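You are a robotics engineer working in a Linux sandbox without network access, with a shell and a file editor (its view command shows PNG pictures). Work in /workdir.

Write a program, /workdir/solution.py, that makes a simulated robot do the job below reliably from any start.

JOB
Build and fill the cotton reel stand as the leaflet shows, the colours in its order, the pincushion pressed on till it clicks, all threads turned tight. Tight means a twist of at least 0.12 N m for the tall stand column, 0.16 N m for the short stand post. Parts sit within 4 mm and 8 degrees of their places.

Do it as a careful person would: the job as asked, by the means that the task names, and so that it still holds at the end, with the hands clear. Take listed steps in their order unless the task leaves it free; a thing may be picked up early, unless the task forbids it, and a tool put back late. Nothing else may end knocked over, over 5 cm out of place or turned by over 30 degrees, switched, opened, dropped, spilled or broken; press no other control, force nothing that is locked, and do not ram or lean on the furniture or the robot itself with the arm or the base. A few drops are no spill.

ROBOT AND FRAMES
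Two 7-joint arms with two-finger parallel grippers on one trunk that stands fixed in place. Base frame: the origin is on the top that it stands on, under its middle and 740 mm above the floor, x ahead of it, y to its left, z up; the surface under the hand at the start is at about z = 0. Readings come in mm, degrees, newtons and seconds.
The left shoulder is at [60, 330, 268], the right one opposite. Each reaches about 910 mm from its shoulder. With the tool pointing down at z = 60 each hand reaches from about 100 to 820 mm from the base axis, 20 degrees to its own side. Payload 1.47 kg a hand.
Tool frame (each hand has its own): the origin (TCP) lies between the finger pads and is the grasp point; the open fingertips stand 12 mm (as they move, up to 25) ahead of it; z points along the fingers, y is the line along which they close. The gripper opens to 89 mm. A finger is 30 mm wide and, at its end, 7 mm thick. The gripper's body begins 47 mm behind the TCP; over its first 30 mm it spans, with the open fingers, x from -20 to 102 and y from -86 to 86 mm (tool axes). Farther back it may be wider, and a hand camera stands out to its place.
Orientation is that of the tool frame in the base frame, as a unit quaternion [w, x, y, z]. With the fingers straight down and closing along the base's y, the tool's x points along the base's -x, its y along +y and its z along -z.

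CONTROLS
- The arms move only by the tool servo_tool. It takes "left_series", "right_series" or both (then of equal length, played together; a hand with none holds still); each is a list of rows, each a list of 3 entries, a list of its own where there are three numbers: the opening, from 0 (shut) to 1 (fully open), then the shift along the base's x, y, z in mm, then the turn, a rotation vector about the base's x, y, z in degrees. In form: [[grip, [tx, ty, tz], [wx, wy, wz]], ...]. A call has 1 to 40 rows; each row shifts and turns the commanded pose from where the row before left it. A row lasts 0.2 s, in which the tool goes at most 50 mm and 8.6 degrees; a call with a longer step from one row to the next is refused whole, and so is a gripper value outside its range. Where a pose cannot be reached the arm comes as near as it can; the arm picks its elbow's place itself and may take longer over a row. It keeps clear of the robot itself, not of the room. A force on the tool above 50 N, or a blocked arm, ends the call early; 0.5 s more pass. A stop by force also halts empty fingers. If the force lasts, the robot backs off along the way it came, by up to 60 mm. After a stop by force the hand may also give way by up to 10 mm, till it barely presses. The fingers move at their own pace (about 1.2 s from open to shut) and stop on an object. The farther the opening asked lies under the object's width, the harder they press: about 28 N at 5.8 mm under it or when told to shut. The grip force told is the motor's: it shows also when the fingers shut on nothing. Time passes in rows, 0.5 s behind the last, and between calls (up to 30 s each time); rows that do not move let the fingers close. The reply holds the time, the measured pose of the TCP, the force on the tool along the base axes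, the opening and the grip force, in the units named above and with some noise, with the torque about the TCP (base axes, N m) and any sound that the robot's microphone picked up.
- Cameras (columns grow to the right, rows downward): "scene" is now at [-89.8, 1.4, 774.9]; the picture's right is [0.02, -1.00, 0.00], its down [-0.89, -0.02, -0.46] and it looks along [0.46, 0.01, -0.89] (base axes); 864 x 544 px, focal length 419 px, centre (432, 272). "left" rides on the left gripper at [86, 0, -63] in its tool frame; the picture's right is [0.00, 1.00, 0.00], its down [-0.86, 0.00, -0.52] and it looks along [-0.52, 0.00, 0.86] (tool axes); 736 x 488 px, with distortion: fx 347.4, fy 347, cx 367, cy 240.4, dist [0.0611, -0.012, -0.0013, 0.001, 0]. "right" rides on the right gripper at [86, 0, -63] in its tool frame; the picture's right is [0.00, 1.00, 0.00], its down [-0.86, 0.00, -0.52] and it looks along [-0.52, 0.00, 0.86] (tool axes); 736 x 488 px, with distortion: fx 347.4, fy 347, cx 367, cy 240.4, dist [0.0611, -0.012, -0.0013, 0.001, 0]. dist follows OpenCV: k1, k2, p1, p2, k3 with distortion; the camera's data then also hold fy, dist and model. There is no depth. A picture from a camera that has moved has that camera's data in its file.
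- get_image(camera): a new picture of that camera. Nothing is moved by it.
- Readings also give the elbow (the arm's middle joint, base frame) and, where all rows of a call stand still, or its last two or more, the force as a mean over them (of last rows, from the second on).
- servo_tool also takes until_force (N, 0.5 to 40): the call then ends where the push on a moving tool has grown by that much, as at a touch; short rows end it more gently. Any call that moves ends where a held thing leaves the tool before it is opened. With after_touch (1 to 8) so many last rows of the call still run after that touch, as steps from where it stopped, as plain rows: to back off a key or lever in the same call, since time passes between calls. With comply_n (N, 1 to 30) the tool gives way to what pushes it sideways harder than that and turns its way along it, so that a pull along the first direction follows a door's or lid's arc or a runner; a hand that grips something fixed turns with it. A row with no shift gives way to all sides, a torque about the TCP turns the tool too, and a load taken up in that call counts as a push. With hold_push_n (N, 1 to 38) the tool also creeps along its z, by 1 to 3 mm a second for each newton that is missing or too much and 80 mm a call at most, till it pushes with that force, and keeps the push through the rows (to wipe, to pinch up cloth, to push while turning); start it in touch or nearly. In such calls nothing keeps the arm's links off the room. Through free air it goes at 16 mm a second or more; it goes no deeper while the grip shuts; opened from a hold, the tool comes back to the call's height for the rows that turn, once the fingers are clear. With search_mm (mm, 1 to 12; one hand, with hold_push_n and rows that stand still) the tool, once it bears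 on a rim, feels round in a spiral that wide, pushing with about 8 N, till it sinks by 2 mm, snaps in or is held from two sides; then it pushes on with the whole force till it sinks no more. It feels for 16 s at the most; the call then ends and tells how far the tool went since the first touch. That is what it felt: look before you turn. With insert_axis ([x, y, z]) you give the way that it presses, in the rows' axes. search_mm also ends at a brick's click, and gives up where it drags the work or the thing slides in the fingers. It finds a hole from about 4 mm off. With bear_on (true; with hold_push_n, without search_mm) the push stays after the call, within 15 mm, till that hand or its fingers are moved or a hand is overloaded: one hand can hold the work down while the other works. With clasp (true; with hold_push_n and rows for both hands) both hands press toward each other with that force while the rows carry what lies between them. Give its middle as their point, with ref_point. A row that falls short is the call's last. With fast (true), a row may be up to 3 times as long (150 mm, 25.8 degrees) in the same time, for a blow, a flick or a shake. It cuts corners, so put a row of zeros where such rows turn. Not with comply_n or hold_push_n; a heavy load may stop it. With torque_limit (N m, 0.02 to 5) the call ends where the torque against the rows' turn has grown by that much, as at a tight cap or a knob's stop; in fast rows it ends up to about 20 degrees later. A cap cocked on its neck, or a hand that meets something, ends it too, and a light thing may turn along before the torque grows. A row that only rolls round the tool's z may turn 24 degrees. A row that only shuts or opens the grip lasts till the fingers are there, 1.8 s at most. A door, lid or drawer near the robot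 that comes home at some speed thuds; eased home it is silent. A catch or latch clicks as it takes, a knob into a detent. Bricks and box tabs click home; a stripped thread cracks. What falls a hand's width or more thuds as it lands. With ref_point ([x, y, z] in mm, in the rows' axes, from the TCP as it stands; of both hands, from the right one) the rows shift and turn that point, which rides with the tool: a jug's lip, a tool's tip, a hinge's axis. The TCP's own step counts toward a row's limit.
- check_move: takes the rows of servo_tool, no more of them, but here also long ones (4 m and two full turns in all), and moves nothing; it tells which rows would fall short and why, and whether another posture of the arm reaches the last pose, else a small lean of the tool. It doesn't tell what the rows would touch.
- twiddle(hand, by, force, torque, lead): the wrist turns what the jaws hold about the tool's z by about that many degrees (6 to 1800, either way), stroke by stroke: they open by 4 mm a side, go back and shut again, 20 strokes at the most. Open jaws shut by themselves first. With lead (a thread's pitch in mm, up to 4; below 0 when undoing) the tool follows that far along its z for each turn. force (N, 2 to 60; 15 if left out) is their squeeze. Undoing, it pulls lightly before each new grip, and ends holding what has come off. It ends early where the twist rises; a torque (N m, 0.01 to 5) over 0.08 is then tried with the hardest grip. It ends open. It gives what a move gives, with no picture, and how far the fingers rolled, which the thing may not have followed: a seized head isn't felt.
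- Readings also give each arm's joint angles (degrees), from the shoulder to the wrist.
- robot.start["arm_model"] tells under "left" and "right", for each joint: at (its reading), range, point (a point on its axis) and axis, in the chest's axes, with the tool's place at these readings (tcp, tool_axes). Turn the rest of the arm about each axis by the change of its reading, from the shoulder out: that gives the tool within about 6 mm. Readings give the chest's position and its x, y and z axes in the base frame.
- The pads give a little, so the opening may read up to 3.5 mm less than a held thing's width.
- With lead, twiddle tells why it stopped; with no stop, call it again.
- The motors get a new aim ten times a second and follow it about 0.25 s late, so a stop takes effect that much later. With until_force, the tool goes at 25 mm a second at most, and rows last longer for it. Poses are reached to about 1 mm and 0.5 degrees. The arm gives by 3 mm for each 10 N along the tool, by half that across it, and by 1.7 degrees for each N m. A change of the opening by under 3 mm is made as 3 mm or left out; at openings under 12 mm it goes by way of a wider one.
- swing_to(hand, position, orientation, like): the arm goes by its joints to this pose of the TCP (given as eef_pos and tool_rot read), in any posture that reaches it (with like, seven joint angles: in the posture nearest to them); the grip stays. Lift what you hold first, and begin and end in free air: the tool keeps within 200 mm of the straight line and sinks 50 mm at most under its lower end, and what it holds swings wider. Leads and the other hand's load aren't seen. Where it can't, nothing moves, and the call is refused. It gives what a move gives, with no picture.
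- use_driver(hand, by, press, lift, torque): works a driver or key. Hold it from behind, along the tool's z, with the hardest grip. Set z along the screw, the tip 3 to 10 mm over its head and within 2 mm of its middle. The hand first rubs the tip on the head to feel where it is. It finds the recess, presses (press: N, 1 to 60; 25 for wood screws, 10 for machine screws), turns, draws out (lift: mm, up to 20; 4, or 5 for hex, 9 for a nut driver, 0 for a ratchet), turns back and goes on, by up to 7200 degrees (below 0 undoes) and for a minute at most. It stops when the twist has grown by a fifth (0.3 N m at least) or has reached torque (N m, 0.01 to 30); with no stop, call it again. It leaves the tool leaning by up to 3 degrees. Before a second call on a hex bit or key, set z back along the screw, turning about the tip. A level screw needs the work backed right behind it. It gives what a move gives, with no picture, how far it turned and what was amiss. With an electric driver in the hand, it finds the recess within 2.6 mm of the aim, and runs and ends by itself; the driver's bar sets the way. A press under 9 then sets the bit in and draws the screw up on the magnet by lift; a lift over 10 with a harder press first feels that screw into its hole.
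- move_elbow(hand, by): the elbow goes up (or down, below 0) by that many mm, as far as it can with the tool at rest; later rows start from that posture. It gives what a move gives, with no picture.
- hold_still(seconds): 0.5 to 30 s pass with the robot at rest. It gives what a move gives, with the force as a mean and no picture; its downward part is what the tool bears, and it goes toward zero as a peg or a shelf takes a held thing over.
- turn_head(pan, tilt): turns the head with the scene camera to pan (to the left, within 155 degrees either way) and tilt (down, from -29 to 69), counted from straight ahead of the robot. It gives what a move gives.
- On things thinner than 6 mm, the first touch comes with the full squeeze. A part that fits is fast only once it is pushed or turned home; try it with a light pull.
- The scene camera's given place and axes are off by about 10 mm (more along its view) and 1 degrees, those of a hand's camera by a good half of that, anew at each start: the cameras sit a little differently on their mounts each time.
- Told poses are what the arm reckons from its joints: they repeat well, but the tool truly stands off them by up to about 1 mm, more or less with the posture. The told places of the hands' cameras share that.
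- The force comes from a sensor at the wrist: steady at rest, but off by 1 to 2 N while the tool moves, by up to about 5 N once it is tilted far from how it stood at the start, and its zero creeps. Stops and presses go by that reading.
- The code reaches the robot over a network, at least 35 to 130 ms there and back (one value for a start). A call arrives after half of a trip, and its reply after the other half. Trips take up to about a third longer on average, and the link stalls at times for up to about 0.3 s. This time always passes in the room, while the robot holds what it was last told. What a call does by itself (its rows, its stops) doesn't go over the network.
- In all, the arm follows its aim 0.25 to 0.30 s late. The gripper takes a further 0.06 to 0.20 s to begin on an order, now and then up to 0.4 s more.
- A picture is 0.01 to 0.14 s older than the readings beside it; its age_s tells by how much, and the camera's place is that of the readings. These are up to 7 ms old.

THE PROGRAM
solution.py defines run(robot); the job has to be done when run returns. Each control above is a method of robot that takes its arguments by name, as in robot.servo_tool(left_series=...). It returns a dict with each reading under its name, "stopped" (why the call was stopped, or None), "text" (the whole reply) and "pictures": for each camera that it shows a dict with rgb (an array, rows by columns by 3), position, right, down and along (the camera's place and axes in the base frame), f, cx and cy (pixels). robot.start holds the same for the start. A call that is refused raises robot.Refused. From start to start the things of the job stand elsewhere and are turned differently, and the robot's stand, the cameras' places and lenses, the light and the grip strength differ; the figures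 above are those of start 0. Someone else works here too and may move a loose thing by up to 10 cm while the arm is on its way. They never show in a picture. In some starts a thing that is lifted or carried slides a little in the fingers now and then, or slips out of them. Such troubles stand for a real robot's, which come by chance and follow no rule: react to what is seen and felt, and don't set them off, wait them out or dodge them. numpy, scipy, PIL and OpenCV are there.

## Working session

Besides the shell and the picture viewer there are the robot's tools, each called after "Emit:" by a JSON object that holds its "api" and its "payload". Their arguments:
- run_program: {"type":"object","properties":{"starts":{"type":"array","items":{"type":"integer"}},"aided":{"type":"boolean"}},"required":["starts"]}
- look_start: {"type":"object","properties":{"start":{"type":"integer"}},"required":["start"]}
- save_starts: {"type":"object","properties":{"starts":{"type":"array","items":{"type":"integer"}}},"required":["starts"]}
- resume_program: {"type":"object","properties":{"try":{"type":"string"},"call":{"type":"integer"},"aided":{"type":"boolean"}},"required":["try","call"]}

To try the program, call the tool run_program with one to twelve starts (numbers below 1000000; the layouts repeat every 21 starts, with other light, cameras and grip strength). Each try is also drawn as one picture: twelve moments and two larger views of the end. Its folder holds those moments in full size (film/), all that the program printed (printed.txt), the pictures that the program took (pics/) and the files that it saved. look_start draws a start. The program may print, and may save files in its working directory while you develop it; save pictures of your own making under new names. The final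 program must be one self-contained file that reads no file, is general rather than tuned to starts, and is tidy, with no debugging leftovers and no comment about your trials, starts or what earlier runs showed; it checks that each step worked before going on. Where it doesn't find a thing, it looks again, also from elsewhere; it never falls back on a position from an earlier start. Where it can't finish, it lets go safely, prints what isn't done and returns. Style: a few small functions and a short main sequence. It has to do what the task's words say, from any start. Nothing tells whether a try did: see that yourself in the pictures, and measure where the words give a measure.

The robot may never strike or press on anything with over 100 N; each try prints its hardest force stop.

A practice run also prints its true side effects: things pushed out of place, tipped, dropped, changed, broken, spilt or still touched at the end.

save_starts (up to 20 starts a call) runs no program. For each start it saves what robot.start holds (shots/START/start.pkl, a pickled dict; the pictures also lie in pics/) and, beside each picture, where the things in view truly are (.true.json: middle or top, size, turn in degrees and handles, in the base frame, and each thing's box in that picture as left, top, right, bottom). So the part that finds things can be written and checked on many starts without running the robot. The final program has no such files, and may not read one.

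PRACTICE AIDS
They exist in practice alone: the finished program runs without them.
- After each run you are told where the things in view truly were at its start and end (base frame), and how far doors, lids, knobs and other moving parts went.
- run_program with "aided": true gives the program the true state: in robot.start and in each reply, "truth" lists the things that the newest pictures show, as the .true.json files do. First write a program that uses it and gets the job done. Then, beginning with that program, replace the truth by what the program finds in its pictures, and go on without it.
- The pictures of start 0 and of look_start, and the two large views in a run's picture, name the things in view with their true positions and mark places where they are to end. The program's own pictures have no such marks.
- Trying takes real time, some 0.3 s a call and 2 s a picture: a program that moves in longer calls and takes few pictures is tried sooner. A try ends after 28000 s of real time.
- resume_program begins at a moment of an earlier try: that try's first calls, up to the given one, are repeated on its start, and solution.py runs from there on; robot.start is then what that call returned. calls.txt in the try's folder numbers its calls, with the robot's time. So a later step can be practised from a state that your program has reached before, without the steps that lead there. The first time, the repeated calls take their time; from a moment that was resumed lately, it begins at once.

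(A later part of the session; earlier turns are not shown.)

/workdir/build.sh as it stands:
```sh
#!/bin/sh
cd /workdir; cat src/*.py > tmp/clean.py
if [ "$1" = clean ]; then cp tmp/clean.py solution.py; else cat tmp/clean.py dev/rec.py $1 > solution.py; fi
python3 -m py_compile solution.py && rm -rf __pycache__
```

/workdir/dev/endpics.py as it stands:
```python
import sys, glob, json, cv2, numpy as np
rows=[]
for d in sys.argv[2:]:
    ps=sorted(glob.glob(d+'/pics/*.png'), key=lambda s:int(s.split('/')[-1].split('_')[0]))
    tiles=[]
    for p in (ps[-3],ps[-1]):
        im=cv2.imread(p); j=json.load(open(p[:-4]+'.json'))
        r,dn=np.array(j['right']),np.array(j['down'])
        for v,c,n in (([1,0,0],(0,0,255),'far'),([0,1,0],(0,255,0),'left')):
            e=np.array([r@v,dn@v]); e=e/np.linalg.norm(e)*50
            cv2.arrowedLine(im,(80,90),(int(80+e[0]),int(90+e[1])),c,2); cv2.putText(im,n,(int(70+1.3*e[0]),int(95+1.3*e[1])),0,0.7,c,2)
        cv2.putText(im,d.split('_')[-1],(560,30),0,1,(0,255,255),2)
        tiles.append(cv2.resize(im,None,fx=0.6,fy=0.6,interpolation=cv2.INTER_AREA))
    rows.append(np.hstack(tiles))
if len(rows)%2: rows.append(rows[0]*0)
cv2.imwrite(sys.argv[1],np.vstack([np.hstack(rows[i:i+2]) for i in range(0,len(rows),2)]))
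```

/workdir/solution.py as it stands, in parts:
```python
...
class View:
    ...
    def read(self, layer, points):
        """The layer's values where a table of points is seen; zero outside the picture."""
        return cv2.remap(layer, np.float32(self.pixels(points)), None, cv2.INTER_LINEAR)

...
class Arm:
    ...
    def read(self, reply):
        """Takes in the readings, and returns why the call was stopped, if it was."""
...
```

```bash
cd /workdir && awk '/INJECT/{f=1} /SEEN_IN/{f=0} f' runs/069_start123/log.txt | grep -v "image\|fit foot\| swing \|7    $" | sed 's/ f \[.*w 2[0-9.]* / /; s/stopped in row//' | cut -c1-125 | head -90; grep "fit upper" runs/069_start123/log.txt | cut -c1-140
```

```text
   INJECT [-0.3  1.7  0. ]
INSERT t865 right small white reel 1
   #19 t867 servo r [240.1 110.5 195.9]    
   #21 t870 servo r [240.2 111.  181. ] 7  5 (right hand): touch   
   held small white reel 1 [0.3 0.4 0. ] [0. 0. 0.] e0.52 true-est [1.4 0.  0.2] tilt 0 
   #25 t875 servo r [240.7 110.5 181. ] 7  6 (right hand): touch   
   held small white reel 1 [-0.2 -0.1  0. ] [0. 0. 0.] e0.51 true-est [1.  0.7 0.4] tilt 0 
   #29 t879 servo r [240.9 112.3 181. ] 7  5 (right hand): touch   
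   held small white reel 1 [0.  0.1 0. ] [0. 0. 0.] e0.51 true-est [ 0.8 -0.4  0.2] tilt 0 
   #33 t884 servo r [238.9 111.7 181.1] 7  6 (right hand): touch   
   held small white reel 1 [ 0.1 -0.1 -0. ] [0. 0. 0.] e0.53 true-est [0.8 0.4 0.1] tilt 0 
   #37 t889 servo r [238.2 110.4 180.9] 7  6 (right hand): touch   
   held small white reel 1 [-0.  0.  0.] [0. 0. 0.] e0.52 true-est [ 0.5 -0.3  0.3] tilt 0 
   #41 t898 servo r [239.2 108.4 146.9] (right hand): touch   
   held small white reel 1 [ 0.1 -0.1 -0. ] [0. 0. 0.] e0.49 true-est [0.4 0.7 0.3] tilt 0 
   #44 t901 servo r [238.7 108.4 146.8] f [-0.6  0.4  0. ] tz 0.00 w 31.6    
   INJECT [-1.9 -0.7  0. ]
INSERT t940 left small white reel 2
   #73 t942 servo l [179.5  81.3 194.9]    
   #75 t949 servo l [179.6  81.7 147.4] (left hand): touch   
   held small white reel 2 [-0.1 -0.  -0. ] [0. 0. 0.] e0.52 true-est [ 0.1  0.7 -0.1] tilt 0 
   #78 t952 servo l [178.7  81.7 147.5] f [-0.1  0.7  0. ] tz 0.00 w 32.0    
   INJECT [ 1.2 -2.   0. ]
INSERT t978 left small pink reel 1
   #102 t980 servo l [199.2 122.7 195.1]    
   #104 t983 servo l [198.6 122.  181. ] 7  5 (left hand): touch   
   held small pink reel 1 [ 0.2 -0.3  0. ] [0. 0. 0.] e0.52 true-est [-0.3  0.2  0. ] tilt 1 
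   #108 t988 servo l [199.7 122.6 181. ] 7  5 (left hand): touch   
   held small pink reel 1 [-0.   0.3  0. ] [0. 0. 0.] e0.52 true-est [-0.4  0.4  0. ] tilt 1 
   #112 t993 servo l [198.1 124.5 179.3] 7  6 (left hand): touch   
   held small pink reel 1 [ 0.   0.1 -0. ] [0. 0. 0.] e0.52 true-est [-0.   0.4 -0.2] tilt 1 
   #116 t1001 servo l [198.  124.2 147. ] (left hand): touch   
   held small pink reel 1 [-1.4  0.5 -0. ] [0. 0. 0.] e0.22 true-est [0.8 0.1 0. ] tilt 0 
   #119 t1004 servo l [197.9 124.2 147. ] f [-0.2  0.3 -0.2] tz 0.00 w 31.6    
   INJECT [2.  1.7 0. ]
INSERT t1045 right small pink reel 2
   #150 t1047 servo r [228.1  62.3 199.8]    
   #152 t1050 servo r [227.9  63.1 185.5] 7  5 (right hand): touch   
   held small pink reel 2 [-0.  -0.   0.6] [0. 0. 0.] e0.37 true-est [ 0.6 -1.2 -0.5] tilt 0 SLID
   #156 t1055 servo r [229.9  62.3 185.6] 7  5 (right hand): touch   
   held small pink reel 2 [-0.1 -0.1  0. ] [0. 0. 0.] e0.39 true-est [ 0.6 -1.3 -0.6] tilt 0 
   #160 t1059 servo r [228.2  63.9 185.6] 7  5 (right hand): touch   
   held small pink reel 2 [-0.  -0.1  0. ] [0. 0. 0.] e0.40 true-est [ 0.4 -1.7 -0.6] tilt 0 
   #164 t1064 servo r [227.6  63.7 185.7] 7  5 (right hand): touch   
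   held small pink reel 2 [-0.  0.  0.] [0. 0. 0.] e0.41 true-est [ 1.  -1.6 -0.7] tilt 0 
   #168 t1069 servo r [226.2  61.9 184.6] 7  6 (right hand): touch   
   held small pink reel 2 [ 0.  -0.3  0. ] [0. 0. 0.] e0.37 true-est [ 1.4 -0.5 -0.6] tilt 0 
   #172 t1074 servo r [226.7  62.  184.6] 7  5 (right hand): touch   
   held small pink reel 2 [ 0.5 -0.3 -0. ] [0. 0. 0.] e0.40 true-est [ 0.4 -0.4 -0.7] tilt 1 
   #176 t1078 servo r [228.5  61.9 185.5] 7  5 (right hand): touch   
   held small pink reel 2 [-0.1  0.1  0. ] [0. 0. 0.] e0.40 true-est [-0.3 -0.3 -0.6] tilt 0 
PRINT the small pink reel 2 does not go in
AIM t1080 right small pink reel 2
   #179 t1082 servo r [227.8  61.4 299.8]    
   #182 t1084 servo r [227.8  62.3 226.7]    
   held small pink reel 2 [ 0.2 -0.6  0. ] [0. 0. 0.] e0.39 true-est [ 0.1 -0.3 -0.5] tilt 0 
   fit upper tier plate 2+1 d [-2.3 -1.2  0. ] [0. 0. 0.] e0.42 c0.48 true-est [ 0.4 -0.8  0. ] tilt 0 dyaw -0.6
   INJECT [-2.2  1.9  0. ]
INSERT t1085 right small pink reel 2
   #185 t1087 servo r [223.9  63.7 198.6]    
   #186 t1088 servo r [223.5  63.7 198.9] 7  3 (right hand): touch   
   held small pink reel 2 [0.1 0.3 0. ] [0. 0. 0.] e0.39 true-est [ 0.5 -1.  -0.6] tilt 0 
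   #189 t1091 servo r [224.2  63.7 198.3] 7  3 (right hand): touch   
   held small pink reel 2 [ 0.1 -0.3  0. ] [0. 0. 0.] e0.38 true-est [-0.2  0.4 -0.5] tilt 1 
   #192 t1094 servo r [224.8  64.  198. ] 7  3 (right hand): touch   
   held small pink reel 2 [-0.7  0.7  0. ] [0. 0. 0.] e0.39 true-est [ 0.5 -0.4 -0.3] tilt 0 
   #195 t1098 servo r [224.2  63.8 198.1] 7  3 (right hand): touch   
   held small pink reel 2 [ 0.6 -0.6 -0. ] [0. 0. 0.] e0.38 true-est [ 0.5 -0.7 -0.8] tilt 0 
   #198 t1101 servo r [223.3  63.3 198.9] 7  3 (right hand): touch   
   held small pink reel 2 [-0.   0.2 -0. ] [0. 0. 0.] e0.38 true-est [ 0.6 -0.5 -1. ] tilt 0 
   #201 t1104 servo r [223.8  64.2 198.7] 7  3 (right hand): touch   
   held small pink reel 2 [-0.3  0.1 -0. ] [0. 0. 0.] e0.39 true-est [ 0.8 -0.2 -1. ] tilt 0 
   #204 t1107 servo r [226.1  62.3 194.9] 7  3 (right hand): touch   
   held small pink reel 2 [ 0.1  0.2 -0. ] [0. 0. 0.] e0.39 true-est [ 0.1 -0.7 -0.1] tilt 1 
PRINT the small pink reel 2 does not go in
AIM t1108 right small pink reel 2
   #207 t1110 servo r [222.7  63.4 301.6]    
   #210 t1113 servo r [223.8  63.2 227.4]    
   held small pink reel 2 [-0.1 -0.1 -0. ] [0. 0. 0.] e0.36 true-est [-0.2 -0.6 -0.2] tilt 0 
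   fit upper tier plate 2+1 d [ 1.8 -1.4  0. ] [0.  0.  0.3] e0.42 c0.40 true-est [ 0.8 -0.9  0. ] tilt 0 dyaw -1.0
   INJECT [-1.6 -2.8  0. ]
INSERT t1114 right small pink reel 2
   #213 t1115 servo r [224.3  59.9 198.6]    
   #215 t1118 servo r [224.5  58.5 185.4] 7  5 (right hand): touch   
   held small pink reel 2 [-0.1  0.4 -0. ] [0. 0. 0.] e0.39 true-est [ 1.  -1.3 -0.5] tilt 1 
   #219 t1123 servo r [226.1  58.9 185.4] 7  5 (right hand): touch   
   held small pink reel 2 [-0.1  0.1  0. ] [0. 0. 0.] e0.39 true-est [ 0.6 -0.7 -0.5] tilt 1 
   #223 t1131 servo r [225.3  60.2 151.7] (right hand): touch   
   held small pink reel 2 [ 0.2 -0.6 -0. ] [0. 0. 0.] e0.28 true-est [ 0.2 -0.4 -0.9] tilt 0 
   #226 t1134 servo r [224.7  60.2 151.3] f [-0.3  0.6 -0.4] tz 0.00 w 31.6    
   fit upper tier plate 2+1 d [-0.2  0.4  0. ] [0.  0.  0.1] e0.48 c0.35 true-est [ 0.4 -0.4  0. ] tilt 0 dyaw -1.1
   fit upper tier plate 2+1 d [-0.4 -0.8  0. ] [ 0.   0.  -0.5] e0.52 c0.64 true-est [-0.2  0.1  0. ] tilt 0 dyaw -0.6
   fit upper tier plate 2+1 d [2.3 0.3 0. ] [ 0.  0. -0.] e0.34 c0.49 true-est [0.  0.1 0. ] tilt 0 dyaw -0.6
   fit upper tier plate 2+1 d [-1.1  1.2  0. ] [ 0.   0.  -0.4] e0.42 c0.45 true-est [ 0.5 -0.5  0. ] tilt 0 dyaw -0.5
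   fit upper tier plate 2+1 d [-2.3 -1.2  0. ] [0. 0. 0.] e0.42 c0.48 true-est [ 0.4 -0.8  0. ] tilt 0 dyaw -0.6
   fit upper tier plate 2+1 d [ 1.8 -1.4  0. ] [0.  0.  0.3] e0.42 c0.40 true-est [ 0.8 -0.9  0. ] tilt 0 dyaw -1.0
```

```bash
cd /workdir && ./build.sh clean && cp solution.py tmp/final_candidate_4.py && diff tmp/final_candidate_3.py solution.py; wc -l solution.py; python3 -c "import ast;ast.parse(open('solution.py').read())"
```

```text
151c151,152
< LARGE_REEL, SMALL_REEL, BLOCK = reel(15.8, 42, 4.2), reel(11.5, 28, 3.7), Box(140, 40, 22)
---
> REELS = LARGE_REEL, SMALL_REEL = reel(15.8, 42, 4.2), reel(11.5, 28, 3.7)
> BLOCK = Box(140, 40, 22)
752c753
<         rate = 0.2 if part.shape in (LARGE_REEL, SMALL_REEL) else 0.6
---
>         rate = 0.2 if part.shape in REELS else 0.6
754c755
<     ends = [part, part.reversed()] if part.shape in (PIN, LARGE_REEL, SMALL_REEL) else [part]
---
>     ends = [part, part.reversed()] if part.shape in (PIN, *REELS) else [part]
1118c1119,1121
<         """Lowers the part on to its seat. Where it lands beside the mouth, feels round for that."""
---
>         """Lowers the part on to its seat. Where it lands beside the mouth, feels round for that.
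> 
>         The pin under a reel would be dragged along, so a reel is lifted and tried a little aside instead."""
1120a1124
>         nudges = [*circle(0, 0.13 * part.shape.radius, 6)] if part.shape in REELS else []
1122,1125c1126,1128
<         arm.bring(mouth + 4 * Z, step=4, until_force=7) or arm.bring(rest - 5 * Z, step=2, until_force=force)
<         self.watch(arm)
<         if part.p[2] > rest[2] + 2:
<             arm.play([arm.row()] * 2, hold_push_n=force + 1, search_mm=4, insert_axis=[0, 0, -1])
---
>         for aside in [STILL, *nudges]:
>             if not arm.bring(mouth + aside + 4 * Z, step=4, until_force=7):
>                 arm.bring(rest + aside - 5 * Z, step=2, until_force=force)
1127,1128c1130,1135
<         if part.p[2] > min((mouth[2] + rest[2]) / 2, rest[2] + 7):
<             raise Trouble(f"the {part.name} does not go in")
---
>             if part.p[2] > rest[2] + 2 and not nudges:
>                 arm.play([arm.row()] * 2, hold_push_n=force + 1, search_mm=4, insert_axis=[0, 0, -1])
>                 self.watch(arm)
>             if part.p[2] < min((mouth[2] + rest[2]) / 2, rest[2] + 7):
>                 return
>         raise Trouble(f"the {part.name} does not go in")
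1250 solution.py
```

```bash
cd /workdir && python3 dev/endpics.py tmp/e.png runs/068_start12[4-8] && ls runs | tail -20
```

```text
065_start111
065_start112
065_start113
065_start114
065_start115
065_start116
066_start116
067_start117
067_start118
067_start119
067_start120
067_start121
067_start122
068_start123
068_start124
068_start125
068_start126
068_start127
068_start128
069_start123
```

View /workdir/tmp/e.png

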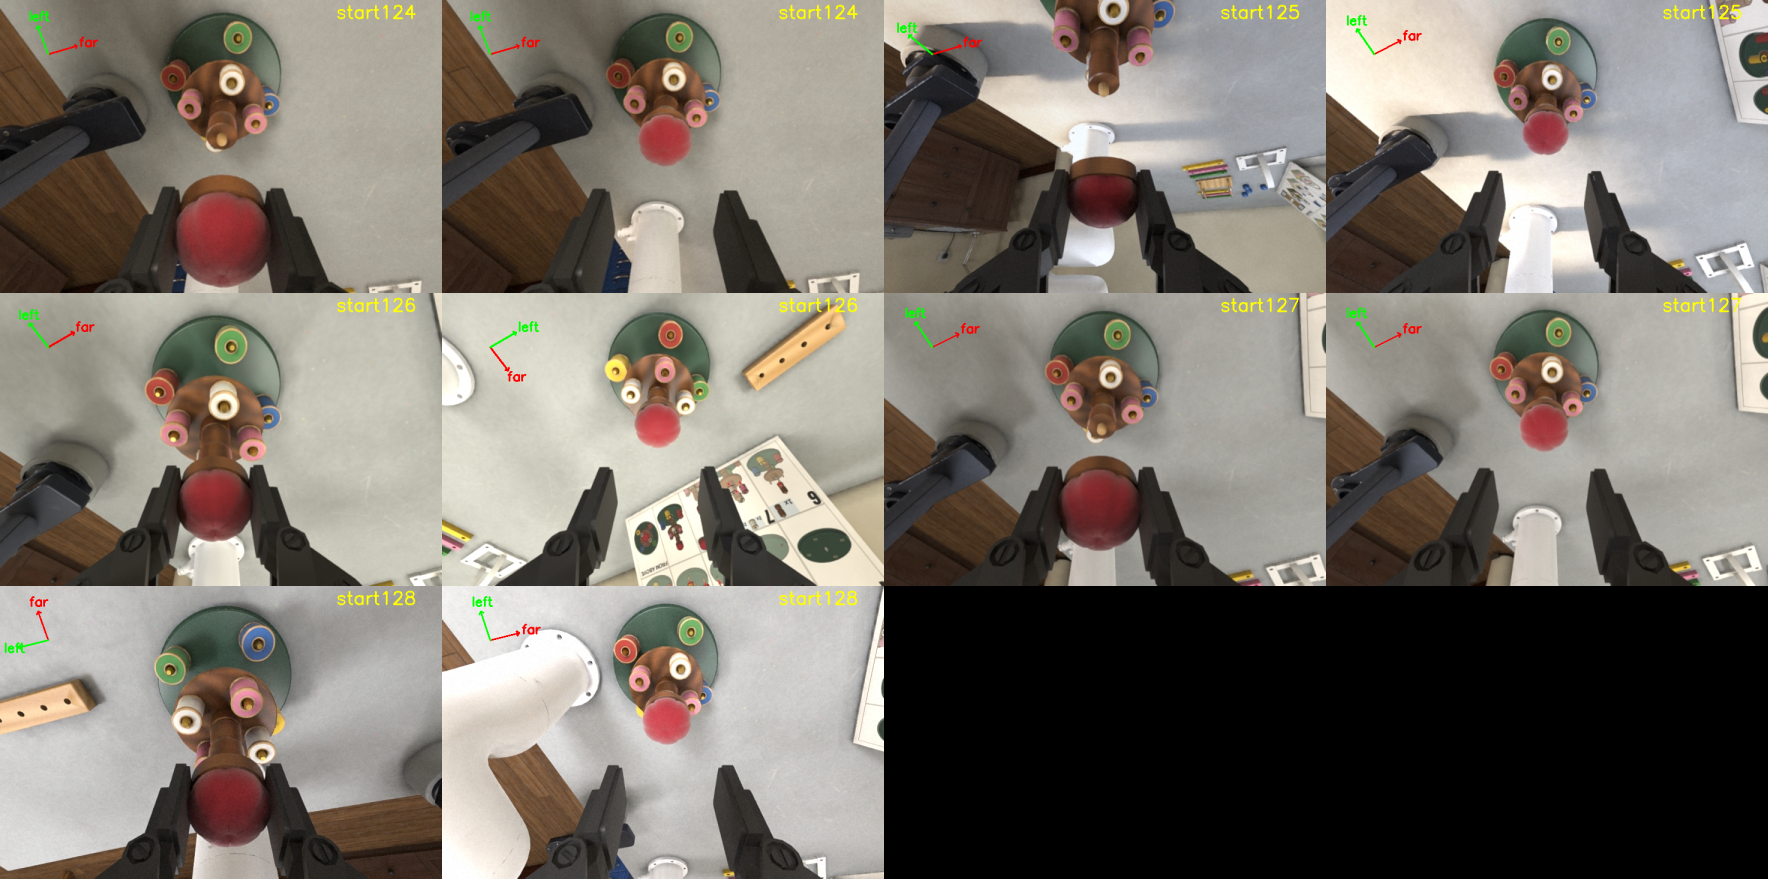

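```bash
cd /workdir && sed -n 1,640p solution.py
```

```text
"""Builds and fills the cotton reel stand. Lengths are in mm and angles in degrees, in the base frame."""
from collections import Counter
from copy import copy
from dataclasses import dataclass, field, replace
from itertools import islice, product
from typing import NamedTuple

import cv2
import numpy as np
from scipy.ndimage import gaussian_filter, minimum_filter1d, shift
from scipy.optimize import least_squares
from scipy.spatial.transform import Rotation

X, Y, Z = np.eye(3)
STILL = np.zeros(3)


def wrap(angle, period=360):
    return (angle + period / 2) % period - period / 2


def heading(angle):
    angle = np.radians(angle)
    return np.stack([np.cos(angle), np.sin(angle), 0 * angle], -1)


def bearing(v):
    return np.degrees(np.arctan2(v[1], v[0]))


def unit(v):
    return v / (np.linalg.norm(v, axis=-1, keepdims=True) + 1e-9)


def apart(p, q):
    """Distance as seen from above."""
    return np.linalg.norm((p - q)[..., :2], axis=-1)


def turn(vector):
    return Rotation.from_rotvec(vector, degrees=True).as_matrix()


def attitude(yaw, tilt=0):
    return turn(yaw * Z) @ turn(tilt * Y)


def turn_between(start, end):
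    return Rotation.from_matrix(end @ start.T).as_rotvec(degrees=True)


def rotation_of(quaternion):
    return Rotation.from_quat(np.roll(quaternion, -1)).as_matrix()


def circle(z, r, n):
    return r * heading(np.arange(n) * 360 / n) + z * Z


# ---------------------------------------------------------------- what the things are like

# Darkest and lightest brightness, then red over green and yellow over blue: logarithms, relative to the table.
PAINTS = {
    "green": (-1.0, -0.1, -0.38, 0.25), "blue": (-1.0, -0.1, -0.30, -0.50),
    "yellow": (-0.7, 0.2, 0.17, 0.91), "red": (-1.0, -0.1, 0.73, 0.45),
    "white": (0.25, 0.9, 0.03, 0.05), "pink": (-0.6, 0.3, 0.41, 0.10),
    "crimson": (-1.0, -0.2, 0.75, 0.30), "walnut": (-1.1, -0.3, 0.30, 0.38),
    "iron": (-0.9, -0.25, -0.18, 0.01), "beech": (-0.25, 0.2, 0.21, 0.41), "brass": (-1.0, 0.5, 0.19, 0.74),
}
FOOT_TOP, HOLE_CIRCLE, PLATE_CIRCLE = 20, 64, 32.5
CORNERS = heading(45 + 90 * np.arange(4))
RINGS = HOLE_CIRCLE * CORNERS + FOOT_TOP * Z
SLOTS = np.outer([-51, -17, 17, 51], X) + 5 * Z


class Shape:
    """Turned bodies side by side. Each is (place, profile, rims), with profile and rims as (height, radius).

    Its colour shows at the spots, or along the core when it lies; the halo lies round them and shows another."""

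    def __init__(self, *bodies, spots, period=0, flat=90):
        self.flat = flat    # its tilt when it lies on the table
        self.period = period    # it looks the same after a turn by this much; 0 if it is round
        self.bodies = [(place, *np.array(profile, float).T) for place, profile, _ in bodies]
        self.height = max(z[-1] for _, z, _ in self.bodies)
        self.radius = self.span = max(np.linalg.norm(place) + r.max() for place, _, r in self.bodies)
        self.spots = np.vstack([circle(z, r, 12) for z, r in spots])
        self.halo = np.vstack([circle(z, self.radius + 7, 12) for z, _ in spots])
        self.core = np.outer(np.linspace(0.12, 0.88, 9), self.bodies[0][1][-1] * Z)
        rims, skin = [], []
        for place, _, circles in bodies:
            for z, r in circles:
                ring = circle(0, r, int(np.clip(2.5 * r, 16, 80)))
                rims.append(np.stack([place + ring + z * Z, np.cross(Z, unit(ring))]))
        for place, zs, rs in self.bodies:
            for z in np.arange(zs[0] + 1, zs[-1], 2.5):
                low, r, high = np.interp([z - 0.5, z, z + 0.5], zs, rs)
                skin.append(np.stack([place + circle(z, r, 36), unit(circle(low - high, 1, 36))]))
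        self.rim, self.tangent = np.hstack(rims)
        self.skin, self.normal = np.hstack(skin)
        self.hull = np.vstack([self.rim, self.spots, self.skin[::7]])

    def contains(self, points):
        return np.any([apart(points, place) < np.interp(points[..., 2], z, r, 0, 0) - 0.2
                       for place, z, r in self.bodies], 0)


class Box(Shape):
    def __init__(self, length, width, height):
        self.half = np.array([length, width, height]) / 2
        self.period, self.height, self.radius, self.span = 180, height, width / 2, length / 2
        corners = np.array([(-1, -1, 0), (1, -1, 0), (1, 1, 0), (-1, 1, 0)]) * self.half
        sides = np.roll(corners, -1, 0) - corners
        edge = np.vstack([corners + k * sides for k in np.arange(0, 1, 0.05)])
        self.rim, self.tangent = np.vstack([edge, edge + height * Z]), np.tile(unit(sides), (40, 1))
        self.spots, self.halo = 0.7 * edge[::3] + height * Z, edge[::3] * [1.2, 1.7, 0] + height / 2 * Z
        self.skin = self.normal = np.empty((0, 3))
        self.hull = np.vstack([self.rim, self.spots])

    def contains(self, points):
        return (np.abs(points - self.height / 2 * Z) < self.half - 0.2).all(-1)


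def rod(radius, low, high, place=STILL):
    """A round bar with a bevelled tip."""
    return place, [(low, radius), (high - 1.5, radius), (high, radius - 1.2)], [(low, radius), (high, radius - 1.2)]


def reel(radius, height, bore):
    def both_ends(end):
        return end + [(height - z, r) for z, r in end[::-1]]

    profile = both_ends([(0, radius), (3.5, radius), (3.6, radius - 0.7)])
    rims = both_ends([(1.2, bore), (0, bore + 2.2), (0, radius - 1.3), (0.7, radius), (3.8, radius - 0.7)])
    return Shape((STILL, profile, rims), spots=[(height, 0.66 * radius)])


FOOT = Shape((STILL, [(0, 87), (10, 87), (19, 83.6), (FOOT_TOP, 82)], [(0, 87), (10, 87), (19, 83.6)]),
             *[(HOLE_CIRCLE * c, [(19, 1), (19.1, 1)], [(FOOT_TOP, 3.9), (FOOT_TOP, 6.6)]) for c in CORNERS],
             spots=[(FOOT_TOP, 45), (FOOT_TOP, 76)], period=90)
COLUMN = Shape((STILL, [(0, 17.8), (7, 17.8), (25, 10.3), (35, 13), (45, 10.3), (52, 12.9), (85, 12.9)],
                [(0.5, 17.8), (83.7, 12.9), (85, 11.7)]), rod(4.1, 85, 122),
               spots=[(10, 9), (45, 7), (80, 9)], flat=93.6)
PIN = Shape(rod(3.3, 1.7, 64), spots=[(30, 1.5), (45, 1.5), (60, 1.5)])
PLATE = Shape((STILL, [(0, 45.6), (8, 45.6), (8.1, 13.4), (26, 13.4)], [(0, 45.6), (8, 45.6), (25.5, 13.4), (26, 4.6)]),
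              *[rod(2.6, 8, 42, PLATE_CIRCLE * c) for c in CORNERS], spots=[(8, 22), (8, 39)], period=90)
POST = Shape((STILL, [(0, 12.3), (14, 11.8), (20.5, 8.5), (26, 12.2), (32, 12.6), (51, 12.6), (52, 11.4)],
              [(0.9, 12.3), (50.6, 12.6), (52, 11.4)]), rod(3.9, 52, 61), spots=[(8, 8), (28, 8), (48, 8)])
CUSHION = Shape((STILL, [(0, 5), (2.4, 21), (10, 21), (11, 18), (16, 20.3), (21, 21), (26, 20.3), (30, 18), (34, 13.5),
                         (37, 6)], [(3.5, 20.8), (14.4, 19.9)]), spots=[(24, 14), (33, 6)])
REELS = LARGE_REEL, SMALL_REEL = reel(15.8, 42, 4.2), reel(11.5, 28, 3.7)
BLOCK = Box(140, 40, 22)
ARM_BASE = Shape((STILL, [(0, 63), (10, 63), (11, 46), (330, 46)], [(0, 63)]), spots=[(10, 55)])
HEAD_POLE = Shape((STILL, [(0, 55), (130, 50), (131, 28), (600, 28)], [(0, 55)]), spots=[(130, 40)])


@dataclass(eq=False)
class Thing:
    """A thing at some place. Its copies, at other places, count as the same thing."""
    name: str
    shape: Shape
    paint: str
    grasp: float = 0    # height of the grasp point over its underside
    width: float = 0    # its width there
    p: np.ndarray = field(default_factory=STILL.copy)    # middle of its underside
    R: np.ndarray = field(default_factory=lambda: np.eye(3))
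    riders: list = field(default_factory=list)    # the things that stand on it

    def __eq__(self, other):
        return self.name == other.name

    @property
    def middle(self):
        return self.world(self.shape.height / 2 * Z)

    @property
    def bottom(self):
        return self.world(self.shape.hull)[:, 2].min()

    @property
    def tilt(self):
        return np.degrees(np.arccos(self.R[2, 2].clip(-1, 1)))

    @property
    def lying(self):
        return self.tilt > 40

    def distance(self, points):
        """From its outline, as seen from above. Its outline is taken as a line with a width."""
        half = (self.shape.span - self.shape.radius) * self.R[:, 0] + self.shape.height / 2 * self.R[:, 2]
        along = (points - self.middle)[..., :2] @ half[:2] / (half[:2] @ half[:2] + 1e-6)
        return apart(points, self.middle + along.clip(-1, 1)[..., None] * half) - self.shape.radius

    def world(self, points):
        return self.p + points @ self.R.T

    def local(self, points):
        return (points - self.p) @ self.R

    def move(self, p, R):
        for rider in self.riders:
            rider.move(p + R @ self.local(rider.p), R @ self.R.T @ rider.R)
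        self.p, self.R = p, R

    def at(self, p, R=None):
        """A copy of it, moved there."""
        moved = replace(self, riders=[replace(rider) for rider in self.riders])
        moved.move(p, self.R if R is None else R)
        return moved

    def reversed(self):
        """A copy of a lying part, with its ends changed over."""
        return self.at(self.world(self.shape.height * Z), self.R * [1, -1, -1])


CAMERA = np.array([86, 0, -63])    # in the tool frame
PAD = 12    # from the TCP to where the pads bear on a part


def fingertip(width):
    """How far the fingertips stand ahead of the TCP at this opening."""
    return np.sqrt(55 ** 2 - (width / 2 - 9) ** 2) - 30


def hand_boxes(width):
    """The hand as boxes (x from, to; |y| from, to; z from, to) in the tool frame, the fingers first."""
    gap, tip = width / 2, fingertip(width)
    return [(-16, 16, gap, gap + 7, tip - 42, tip), (-9, 9, gap, gap + 13, tip - 42, tip - 9),
            (-14, 14, gap, gap + 18, tip - 72, tip - 42), (-7, 7, gap, gap + 32, tip - 72, tip - 50),
            (-7, 7, gap, 53 + 0.4 * width, -80, tip - 62), (-26, 26, 0, 50, -80, -47), (-38, 38, 0, 52, -130, -80),
            (-58, -35, 0, 16, -124, -78), (38, 80, 0, 8, -120, -92), (72, 112, 0, 22, -102, -55),
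            (-50, 50, 0, 50, -300, -130)]


def hand_corners(width):
    """The eight corners of each of these boxes, and of its mirror image."""
    return np.array([[(x, side * y, z) for x in box[:2] for y in box[2:4] for z in box[4:]]
                     for box in hand_boxes(width) for side in (-1, 1)])


# ---------------------------------------------------------------- seeing


def tints_of(logs):
    """Brightness and hue of each pixel relative to the grey table around it."""
    tints = cv2.transform(logs, np.float32([[1 / 3, 1 / 3, 1 / 3], [1, -1, 0], [0.5, 0.5, -1]]))
    small = cv2.resize(tints, None, fx=0.125, fy=0.125, interpolation=cv2.INTER_AREA)
    pale = (np.hypot(small[..., 1], small[..., 2]) < 0.3) & (small[..., 0] > np.percentile(small[..., 0], 50))
    grey = np.median(small[pale], 0) if pale.any() else np.float32([5, 0, 0])
    off = small - grey
    table = np.float32((np.hypot(off[..., 1], off[..., 2]) < 0.12) & (off[..., 0] > -0.5))[..., None]
    light = cv2.GaussianBlur(off * table, (0, 0), 5) / (cv2.GaussianBlur(table, (0, 0), 5)[..., None] + 0.02)
    return tints - grey - cv2.resize(light, tints.shape[1::-1])


def edges_of(logs):
    """Strength of the colour edges, as vectors at twice the angle of their normals."""
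    dx, dy = (cv2.Sobel(logs, -1, *order, scale=1 / 8) for order in ((1, 0), (0, 1)))
    edges = np.dstack([(dx * dx - dy * dy).mean(2), 2 * (dx * dy).mean(2)])
    strength = np.sqrt(np.linalg.norm(edges, axis=2, keepdims=True)) + 1e-6
    return edges / (strength * (strength + 0.06))


def likeness(tints, paint):
    dark, light, red, yellow = PAINTS[paint]
    hue = np.hypot(tints[..., 1] - red, tints[..., 2] - yellow) / (0.06 + 0.13 * np.hypot(red, yellow))
    shade = (tints[..., 0] - np.clip(tints[..., 0], dark, light)) / 0.1
    shadowed = 0.3 * (paint == "white") * (tints[..., 0] > -0.4)    # in a shadow, white is as grey as the table
    return np.exp(-hue ** 2 / 2) * np.maximum(np.exp(-shade ** 2 / 2), shadowed)


def unhidden(points, eye, things):
    """Which of the points are behind none of the things, as seen from the eye."""
    rays = points + np.geomspace(2.2, 150, 28)[:, None, None] * unit(eye - points)
    seen = np.ones(len(points), bool)
    for thing in things:
        near = seen & (apart(rays, thing.p).min(0) < apart(thing.world(thing.shape.hull), thing.p).max())
        seen[near] = ~thing.shape.contains(thing.local(rays[:, near])).any(0)
    return seen


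class View:
    """A picture of a hand's camera, with where it was taken from."""

    def __init__(self, arm, picture):
        self.arm, self.width = arm, arm.width
        self.p, self.R = arm.p, arm.R
        self.focal, self.centre = np.array([picture["f"], picture["fy"]]), np.array([picture["cx"], picture["cy"]])
        self.dist, self.told_axes = picture["dist"], np.array([picture[k] for k in ("right", "down", "along")]).T
        logs = np.log(cv2.GaussianBlur(np.float32(picture["rgb"]), (0, 0), 0.7) + 12)
        self.tints, self.edges = tints_of(logs), edges_of(logs)
        self.soft_edges = cv2.GaussianBlur(self.edges, (0, 0), 2.5)
        self.mount(arm.mount)
        self.mask_fingers()

    def mount(self, error):
        self.eye = self.p + self.R @ (CAMERA + error[:3])
        self.axes = self.told_axes @ turn(error[3:])

    def beside(self, bodies):
        """1 for the pixels that are clear of these bodies, each given by its corners; 0 for the rest."""
        clear = np.ones(self.tints.shape[:2], np.uint8)
        for corners in bodies:
            cv2.fillConvexPoly(clear, cv2.convexHull(np.int32(self.pixels(corners))), 0)
        return np.float32(cv2.erode(clear, np.ones((7, 7)), borderValue=0))

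    def mask_fingers(self):
        self.clear = self.beside(self.p + hand_corners(self.width)[:12] @ self.R.T)

    def without(self, things):
        """A copy with these things wiped out of it."""
        view, kept = copy(self), self.beside(thing.world(thing.shape.hull) for thing in things)[..., None]
        view.tints, view.edges, view.soft_edges = self.tints * kept, self.edges * kept, self.soft_edges * kept
        return view

    def pixels(self, points):
        local = (points - self.eye) @ self.axes
        depth = np.maximum(local[..., 2], 10)
        x, y = local[..., 0] / depth, local[..., 1] / depth
        k1, k2, p1, p2, _ = self.dist
        r2 = np.minimum(x * x + y * y, 3)
        scale = 1 + r2 * (k1 + k2 * r2) + 2 * (p1 * y + p2 * x)
        return np.stack([x * scale + p2 * r2, y * scale + p1 * r2], -1) * self.focal + self.centre

    def read(self, layer, points):
        """The layer's values where a table of points is seen; zero outside the picture."""
        return cv2.remap(layer, np.float32(self.pixels(points)), None, cv2.INTER_LINEAR)

    def shows(self, points, things=()):
        """Which of the points are in the picture, and behind neither the fingers nor these things."""
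        _, across, ahead = ((points - self.p) @ self.R).T
        between = (np.abs(across) < self.width / 2 - 1) & (np.abs(ahead) < 25) & (apart(points, self.p) < 50)
< truncated lines 333-344 >
...nt, 3, 1, mode="wrap")
            grazed = (front & ~inner).ravel()
            points.append(thing.world(np.vstack([shape.rim, shape.skin[grazed]])))
            along.append(np.vstack([shape.tangent, np.cross(shape.normal, ray)[grazed]]) @ thing.R.T)
        points, along = np.vstack(points), np.vstack(along)
        dx, dy = unit(self.pixels(points + along) - self.pixels(points)).T
        seen = self.shows(points, [*things, *others])
        return points[seen], np.stack([dy * dy - dx * dx, -2 * dx * dy], 1)[seen]


class Match(NamedTuple):
    """A thing as fitted to pictures, and how well its edges and its colour agree with them, from 0 to 1."""
    thing: Thing
    edge: float = 0
    colour: float = 0

    @property
    def worth(self):
        return self.edge * max(self.colour, 0) ** 0.5

    @property
    def good(self):
        return self.edge > 0.27 and self.colour > 0.03

    @property
    def sure(self):
        return self.edge > 0.38 and self.good

    @property
    def likely(self):
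        """Enough for a thing that is where it was expected: its colour may be in shadow or out of sight."""
        return self.edge > 0.31 or self.good


def sharpest(*matches):
    return max(matches, key=lambda match: match.edge)


def fit(thing, views, others, shifts, turns=(), pivot=None, bias=0.02):
    """Moves a copy of the thing by at most these shifts and turns, till it agrees best with the views."""
    pivot = thing.p if pivot is None else pivot
    moves = np.array([[*s, *STILL] for s in shifts] + [[*STILL, *t] for t in turns])
    spots, halo = thing.world(thing.shape.core if thing.lying else thing.shape.spots), thing.world(thing.shape.halo)
    clues = [(view, *view.outline([thing, *thing.riders], others), view.shows(spots, others + thing.riders))
             for view in views]
    clues = [clue for clue in clues if len(clue[1]) > 15]
    if not clues:
        return Match(thing)

    def moved(points, tries):
        move = tries @ moves
        return pivot + move[:, None, :3] + (points - pivot) @ turn(-move[:, 3:])

    def agreement(tries, soft=False):
        edge, colour = [], [np.zeros((len(tries), 1))]
        for view, points, expected, shown in clues:
            edge.append((view.read(view.soft_edges if soft else view.edges, moved(points, tries)) * expected).sum(2))
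            inside, around = (likeness(view.read(view.tints, moved(p, tries)), thing.paint) for p in (spots, halo))
            colour.append(inside[:, shown] - 0.7 * around.mean(1, keepdims=True))
        return np.hstack(edge).mean(1), np.hstack(colour).mean(1)

    chance = np.random.default_rng(0)
    tries = chance.uniform(-1, 1, (100 * len(moves) ** 2, len(moves)))
    tries[0] = 0
    for step in range(9):
        edge, colour = agreement(tries, soft=step < 2)
        best = tries[np.argsort(bias * (tries ** 2).sum(1) - edge - 0.4 * 0.7 ** step * colour)[:12]]
        spread = np.cov(best.T, bias=True) + (0.06 * 0.6 ** step) ** 2 * np.eye(len(moves))
        tries = np.vstack([best, chance.multivariate_normal(best[:3].mean(0), spread, 30 * len(moves)).clip(-1, 1)])
    (edge,), (colour,) = agreement(best[:1])
    return Match(thing.at(moved(thing.p[None], best[:1])[0, 0], turn((best[0] @ moves)[3:]) @ thing.R), edge, colour)


def fit_resting(thing, views, others, within):
    turns = [10 * Z] if thing.shape.period or thing.tilt > 20 else []
    return fit(thing, views, others, [within * X, within * Y], turns, thing.middle)


def fit_leaning(part, views, others, within):
    """A fit at any height and tilt, unless that sinks into what it lies on. It counts for less than a plain fit."""
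    match = fit(part, views, others, within * np.eye(3), (3 + within) * part.R.T[:2], part.middle)
    core = match.thing.world(part.shape.core)
    sunk = match.thing.bottom < -2 or match.thing.lying and any(core[:, 2] < floor_under(core, others) + 1)
    return Match(part) if sunk else match._replace(edge=match.edge - 0.04)


def fit_held(part, view, others):
    """How the part sits in the fingers: as it was gripped, unless it has plainly slid or swung between them."""
    if not view.shows(part.world(circle(0, part.shape.radius, 12)), others).any():
        return Match(part)    # with its underside hidden there is no telling
    across, pads = view.R[:, 1], part.world((part.grasp - PAD) * Z)
    level = np.cross(Z, across)
    kept = fit(part, [view], others, [2 * level, 1.5 * across], [3 * Z] if part.shape.period else [])
    slid = sharpest(*[fit(kept.thing.at(kept.thing.p - down * Z), [view], others, [1.5 * level, 7 * Z])
                      for down in (-9, 2, 13, 24)])
    swung = fit(slid.thing, [view], others, [2.5 * level, across, 4 * Z], [15 * across], pads)
    return (kept, slid, swung)[np.argmax([max(kept.edge, 0.28), slid.edge - 0.05, swung.edge - 0.1])]


def nearest_views(thing, views, others, count):
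    spots = thing.world(thing.shape.spots)
    worth = [view.shows(spots, others).mean() ** 2 / np.linalg.norm(view.eye - thing.p) for view in views]
    return [views[k] for k in np.argsort(worth)[::-1][:count] if worth[k] > 0]


def votes_for(paint, views, points):
    """How well the views show this colour at a table of points. Near views count most."""
    weights = [view.read(view.clear, points) / ((points - view.eye) ** 2).sum(2) + 1e-8 for view in views]
    return np.average([likeness(view.read(view.tints, points), paint) for view in views], 0, weights)


def grid_over(region):
    (x0, y0), (x1, y1) = region
    return np.mgrid[x0:x1:3, y0:y1:3, 0:1].transpose(1, 2, 3, 0)[:, :, 0].astype(float)


def peaks(votes, grid, spacing):
    while votes.max() > 0.01:
        place = grid[np.unravel_index(votes.argmax(), votes.shape)]
        yield place
        votes[apart(grid, place) < spacing] = 0


def standing_places(thing, views, others, region):
    """The places, away from the others, where the views show a disc or ring of the thing's colour; the best first."""
    shape, grid = thing.shape, grid_over(region)
    votes = np.mean([votes_for(thing.paint, views, grid + z * Z) for z in np.unique(shape.spots[:, 2])], 0)
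    votes = cv2.GaussianBlur(votes, (0, 0), shape.span / 6 if shape.period else 0.6)
    if not shape.period:
        inside, around = ([shift(votes, -p[:2] / 3, order=1, mode="nearest") for p in points]
                          for points in (shape.spots, shape.halo))
        votes = np.percentile(inside, 30, 0) - np.minimum(np.percentile(around, 70, 0), votes)
    for other in others:
        votes[other.distance(grid) < 6] = 0
    return peaks(votes, grid, shape.radius + 8)


def best_of(matches, others):
    """The best of the matches that are not in the place of another part."""
    parts = [other for other in others if other.grasp]
    return max(matches, key=lambda match: match.worth * all(part.distance(match.thing.middle) > 0 for part in parts))


def detect(thing, views, others, region):
    """The best match for the thing, standing where it was or elsewhere in the region. A pin can't stand by itself."""
    if thing.shape is PIN:
        return Match(thing)
    best, period = Match(thing), thing.shape.period or 15
    yaws = bearing(thing.R[:, 0]) + wrap(np.arange(0, period, 15), period)
    for count, place in enumerate([thing.p * [1, 1, 0], *islice(standing_places(thing, views, others, region), 12)]):
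        near = nearest_views(thing.at(place, np.eye(3)), views, others, 3)
        guesses = [thing.at(place, attitude(yaw)) for yaw in yaws]
        best = best_of([best, *[fit_resting(guess, near, others, 14) for guess in guesses]], others)
        if best.good and count >= (2 if thing.shape.period else 4):
            break
    return fit_resting(best.thing, nearest_views(best.thing, views, others, 4), others, 4) if best.edge else best


def floor_under(points, things):
    """The height of what a part would lie on at these points: the table, the foot or the pin block."""
    return np.max([(thing.shape in (FOOT, BLOCK)) * (thing.distance(points) < -2) * thing.shape.height
                   for thing in things], 0)


def fallen_places(thing, views, others, region):
    """The points, away from the others, where the views show a patch of the part's colour; the best first."""
    radius, flat = thing.shape.radius, grid_over(region)
    flat[..., 2] = floor_under(flat, others) + radius
    grid = np.array([flat + z * Z for z in ((0, 12, 30) if thing.shape is PIN else (0,))])
    votes = np.array([votes_for(thing.paint, views, level) for level in grid])
    votes = gaussian_filter(votes, (0, radius / 6, radius / 6)) - gaussian_filter(votes, (0, radius, radius))
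    for other in others:
        if other.shape not in (FOOT, BLOCK):
            votes[:, other.distance(flat) < 6] = 0
    return peaks(votes, grid, radius + 12)


def poses_through(thing, views, place, tilts, count):
    """The part in those poses through this point that best follow the colour in the views."""
    attitudes = np.array([attitude(yaw, tilt) for tilt in tilts for yaw in range(0, 360, 15)])
    heights = thing.shape.core[:, 2]
    cores = place + (heights - heights[:, None])[..., None] * attitudes[:, None, None, :, 2]
    votes = votes_for(thing.paint, views, cores.reshape(-1, 9, 3)).mean(1).reshape(-1, 9) * (cores[..., 2].min(2) > -2)
    return [thing.at(place - heights[votes[k].argmax()] * attitudes[k, :, 2], attitudes[k])
            for k in np.argsort(-votes.max(1))[:count]]


def fallen_matches(thing, views, others, place):
    """Fits of the part lying at this point. By the foot or the block, a pin may also lean or stick in a hole."""
    near = nearest_views(thing.at(place, np.eye(3)), views, others, 4)
    for guess in poses_through(thing, views, place, [thing.shape.flat], 12 if thing.shape is PIN else 24):
        yield fit_resting(guess.at(guess.p + (floor_under(place, others) - guess.bottom) * Z), near, others, 8)
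    if thing.shape is PIN and any(other.shape in (FOOT, BLOCK) and other.distance(place) < 50 for other in others):
        for guess in poses_through(thing, views, place, (2, 12, 24, 55, 66, 78), 8):
            yield fit_leaning(guess, near, others, 8)


def detect_fallen(thing, views, others, region):
    """The best match for the part, lying or leaning somewhere in the region."""
    views = [view.without(other for other in others if other.paint == thing.paint) for view in views]
    places = islice(fallen_places(thing, views, others, region), 15)
    best = best_of([Match(thing), *[m for p in places for m in fallen_matches(thing, views, others, p)]], others)
    near = nearest_views(best.thing, views, others, 5)
    match = sharpest(fit_resting(best.thing, near, others, 3), fit_leaning(best.thing, near, others, 4))
    return match._replace(thing=thing.at(match.thing.p, attitude(bearing(match.thing.R[:, 2]), match.thing.tilt)))


def find(thing, views, others, region):
    """The best match for the thing in the region, whether it stands or has fallen over."""
    match = detect(thing, views, others, region)
    return match if thing.shape.period else sharpest(match, detect_fallen(thing, views, others, region))


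def ring_near(place, view, within):
    """The pixel of the brass ring that the view shows near this place, if it shows one."""
    reach = within + 9
    patch = np.mgrid[-reach:reach + 0.1:0.25, -reach:reach + 0.1:0.25, 0:1].transpose(1, 2, 3, 0)[:, :, 0]
    inner = slice(4 * within, -4 * within)
    ring = cv2.GaussianBlur(np.float32(np.abs(apart(patch[inner, inner], STILL) - 5.3) < 1.3), (0, 0), 1.5)
    match = cv2.matchTemplate(view.read(view.tints, place + patch)[..., 2].clip(-0.1, 0.7), ring, cv2.TM_CCOEFF_NORMED)
    if match.max() > 0.6 and view.shows(place + circle(0, 9, 8)).all():
        return view.pixels(place + [*np.array(np.unravel_index(match.argmax(), match.shape)) / 4 - within, 0])


def calibrate(arm, views, foot):
    """Works out how the arm's camera sits on its mount, from the brass rings of the foot as seen from all round.

    A guess holds the foot's shift and turn, then the mount's. Returns the foot, or None if the views disagree."""

    def assume(guess):
        for view in views:
            view.mount(guess[3:])
        return foot.at(foot.p + [*guess[:2], 0], turn(guess[2] * Z) @ foot.R)

    def sightings(guess, within):
        places = assume(guess).world(RINGS)
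        return [(view, k, pixel) for view in views for k in range(4)
                if (pixel := ring_near(places[k], view, within)) is not None]

    def misfit(guess, seen):
        places = assume(guess).world(RINGS)
        return np.concatenate([view.pixels(places[k]) - pixel for view, k, pixel in seen] + [guess[3:] / 60])

    guess = max((np.r_[0, 0, yaw, arm.mount] for yaw in range(0, 90, 15)), key=lambda g: len(sightings(g, 18)))
    for within, noise in ((21, 2), (5, 0.4)):
        seen = sightings(guess, within)
        guess = least_squares(misfit, guess, loss="cauchy", f_scale=noise, args=[seen]).x
    if len(seen) < 12 or np.percentile(np.abs(misfit(guess, seen)), 85) > 1.2:
        return None
    arm.mount, foot = guess[3:], assume(guess)
    for view in views:
        view.mask_fingers()
    return foot


# ---------------------------------------------------------------- moving

TRAVEL_HEIGHT, FULL_OPENING, WRIST = 300, 88.7, 247


class Trouble(Exception):
    """Something did not go as planned."""


class Slip(Trouble):
    """A part has slipped out of the fingers."""


def tool(facing, pitch=0):
    """Fingers down, with the camera on the side given by facing; pitch leans the hand over to that side."""
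    return turn(facing * Z) @ np.diag([1., -1, -1]) @ turn(-pitch * Y)


def upright(R):
    """The tool turned fingers down, if it leans far. The arm swings safely only between such poses."""
    return R if R[2, 2] < -0.82 else tool(bearing(R[:, 1]) + 90)


class Arm:
    def __init__(self, robot, hand):
        self.robot, self.hand = robot, hand
        self.shoulder = np.add(robot.start["chest position"], robot.start["arm_model"][hand]["point"][0])
        self.side = np.sign(self.shoulder[1])
        self.opening, self.mount, self.sounds = FULL_OPENING, np.zeros(6), ""
        self.load = self.source = None    # the part that it holds; how that lay, and the pose in which it was taken
        self.read(robot.start)

    def read(self, reply):
        """Takes in the readings, and returns why the call was stopped, if it was."""
        p, R = np.array(reply[self.hand + "_eef_pos"]), rotation_of(reply[self.hand + "_tool_rot"])
        if self.load:
            self.load.move(p + R @ self.R.T @ (self.load.p - self.p), R @ self.R.T @ self.load.R)
        self.p, self.R, self.width = p, R, reply[self.hand + "_grip_width"]
        self.twist = reply[self.hand + "_torque"][2]
        self.sounds += str(reply.get("heard") or "")
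        if self.load and self.width < self.load.width - 3.6:
            lost, self.load = self.load, None
```

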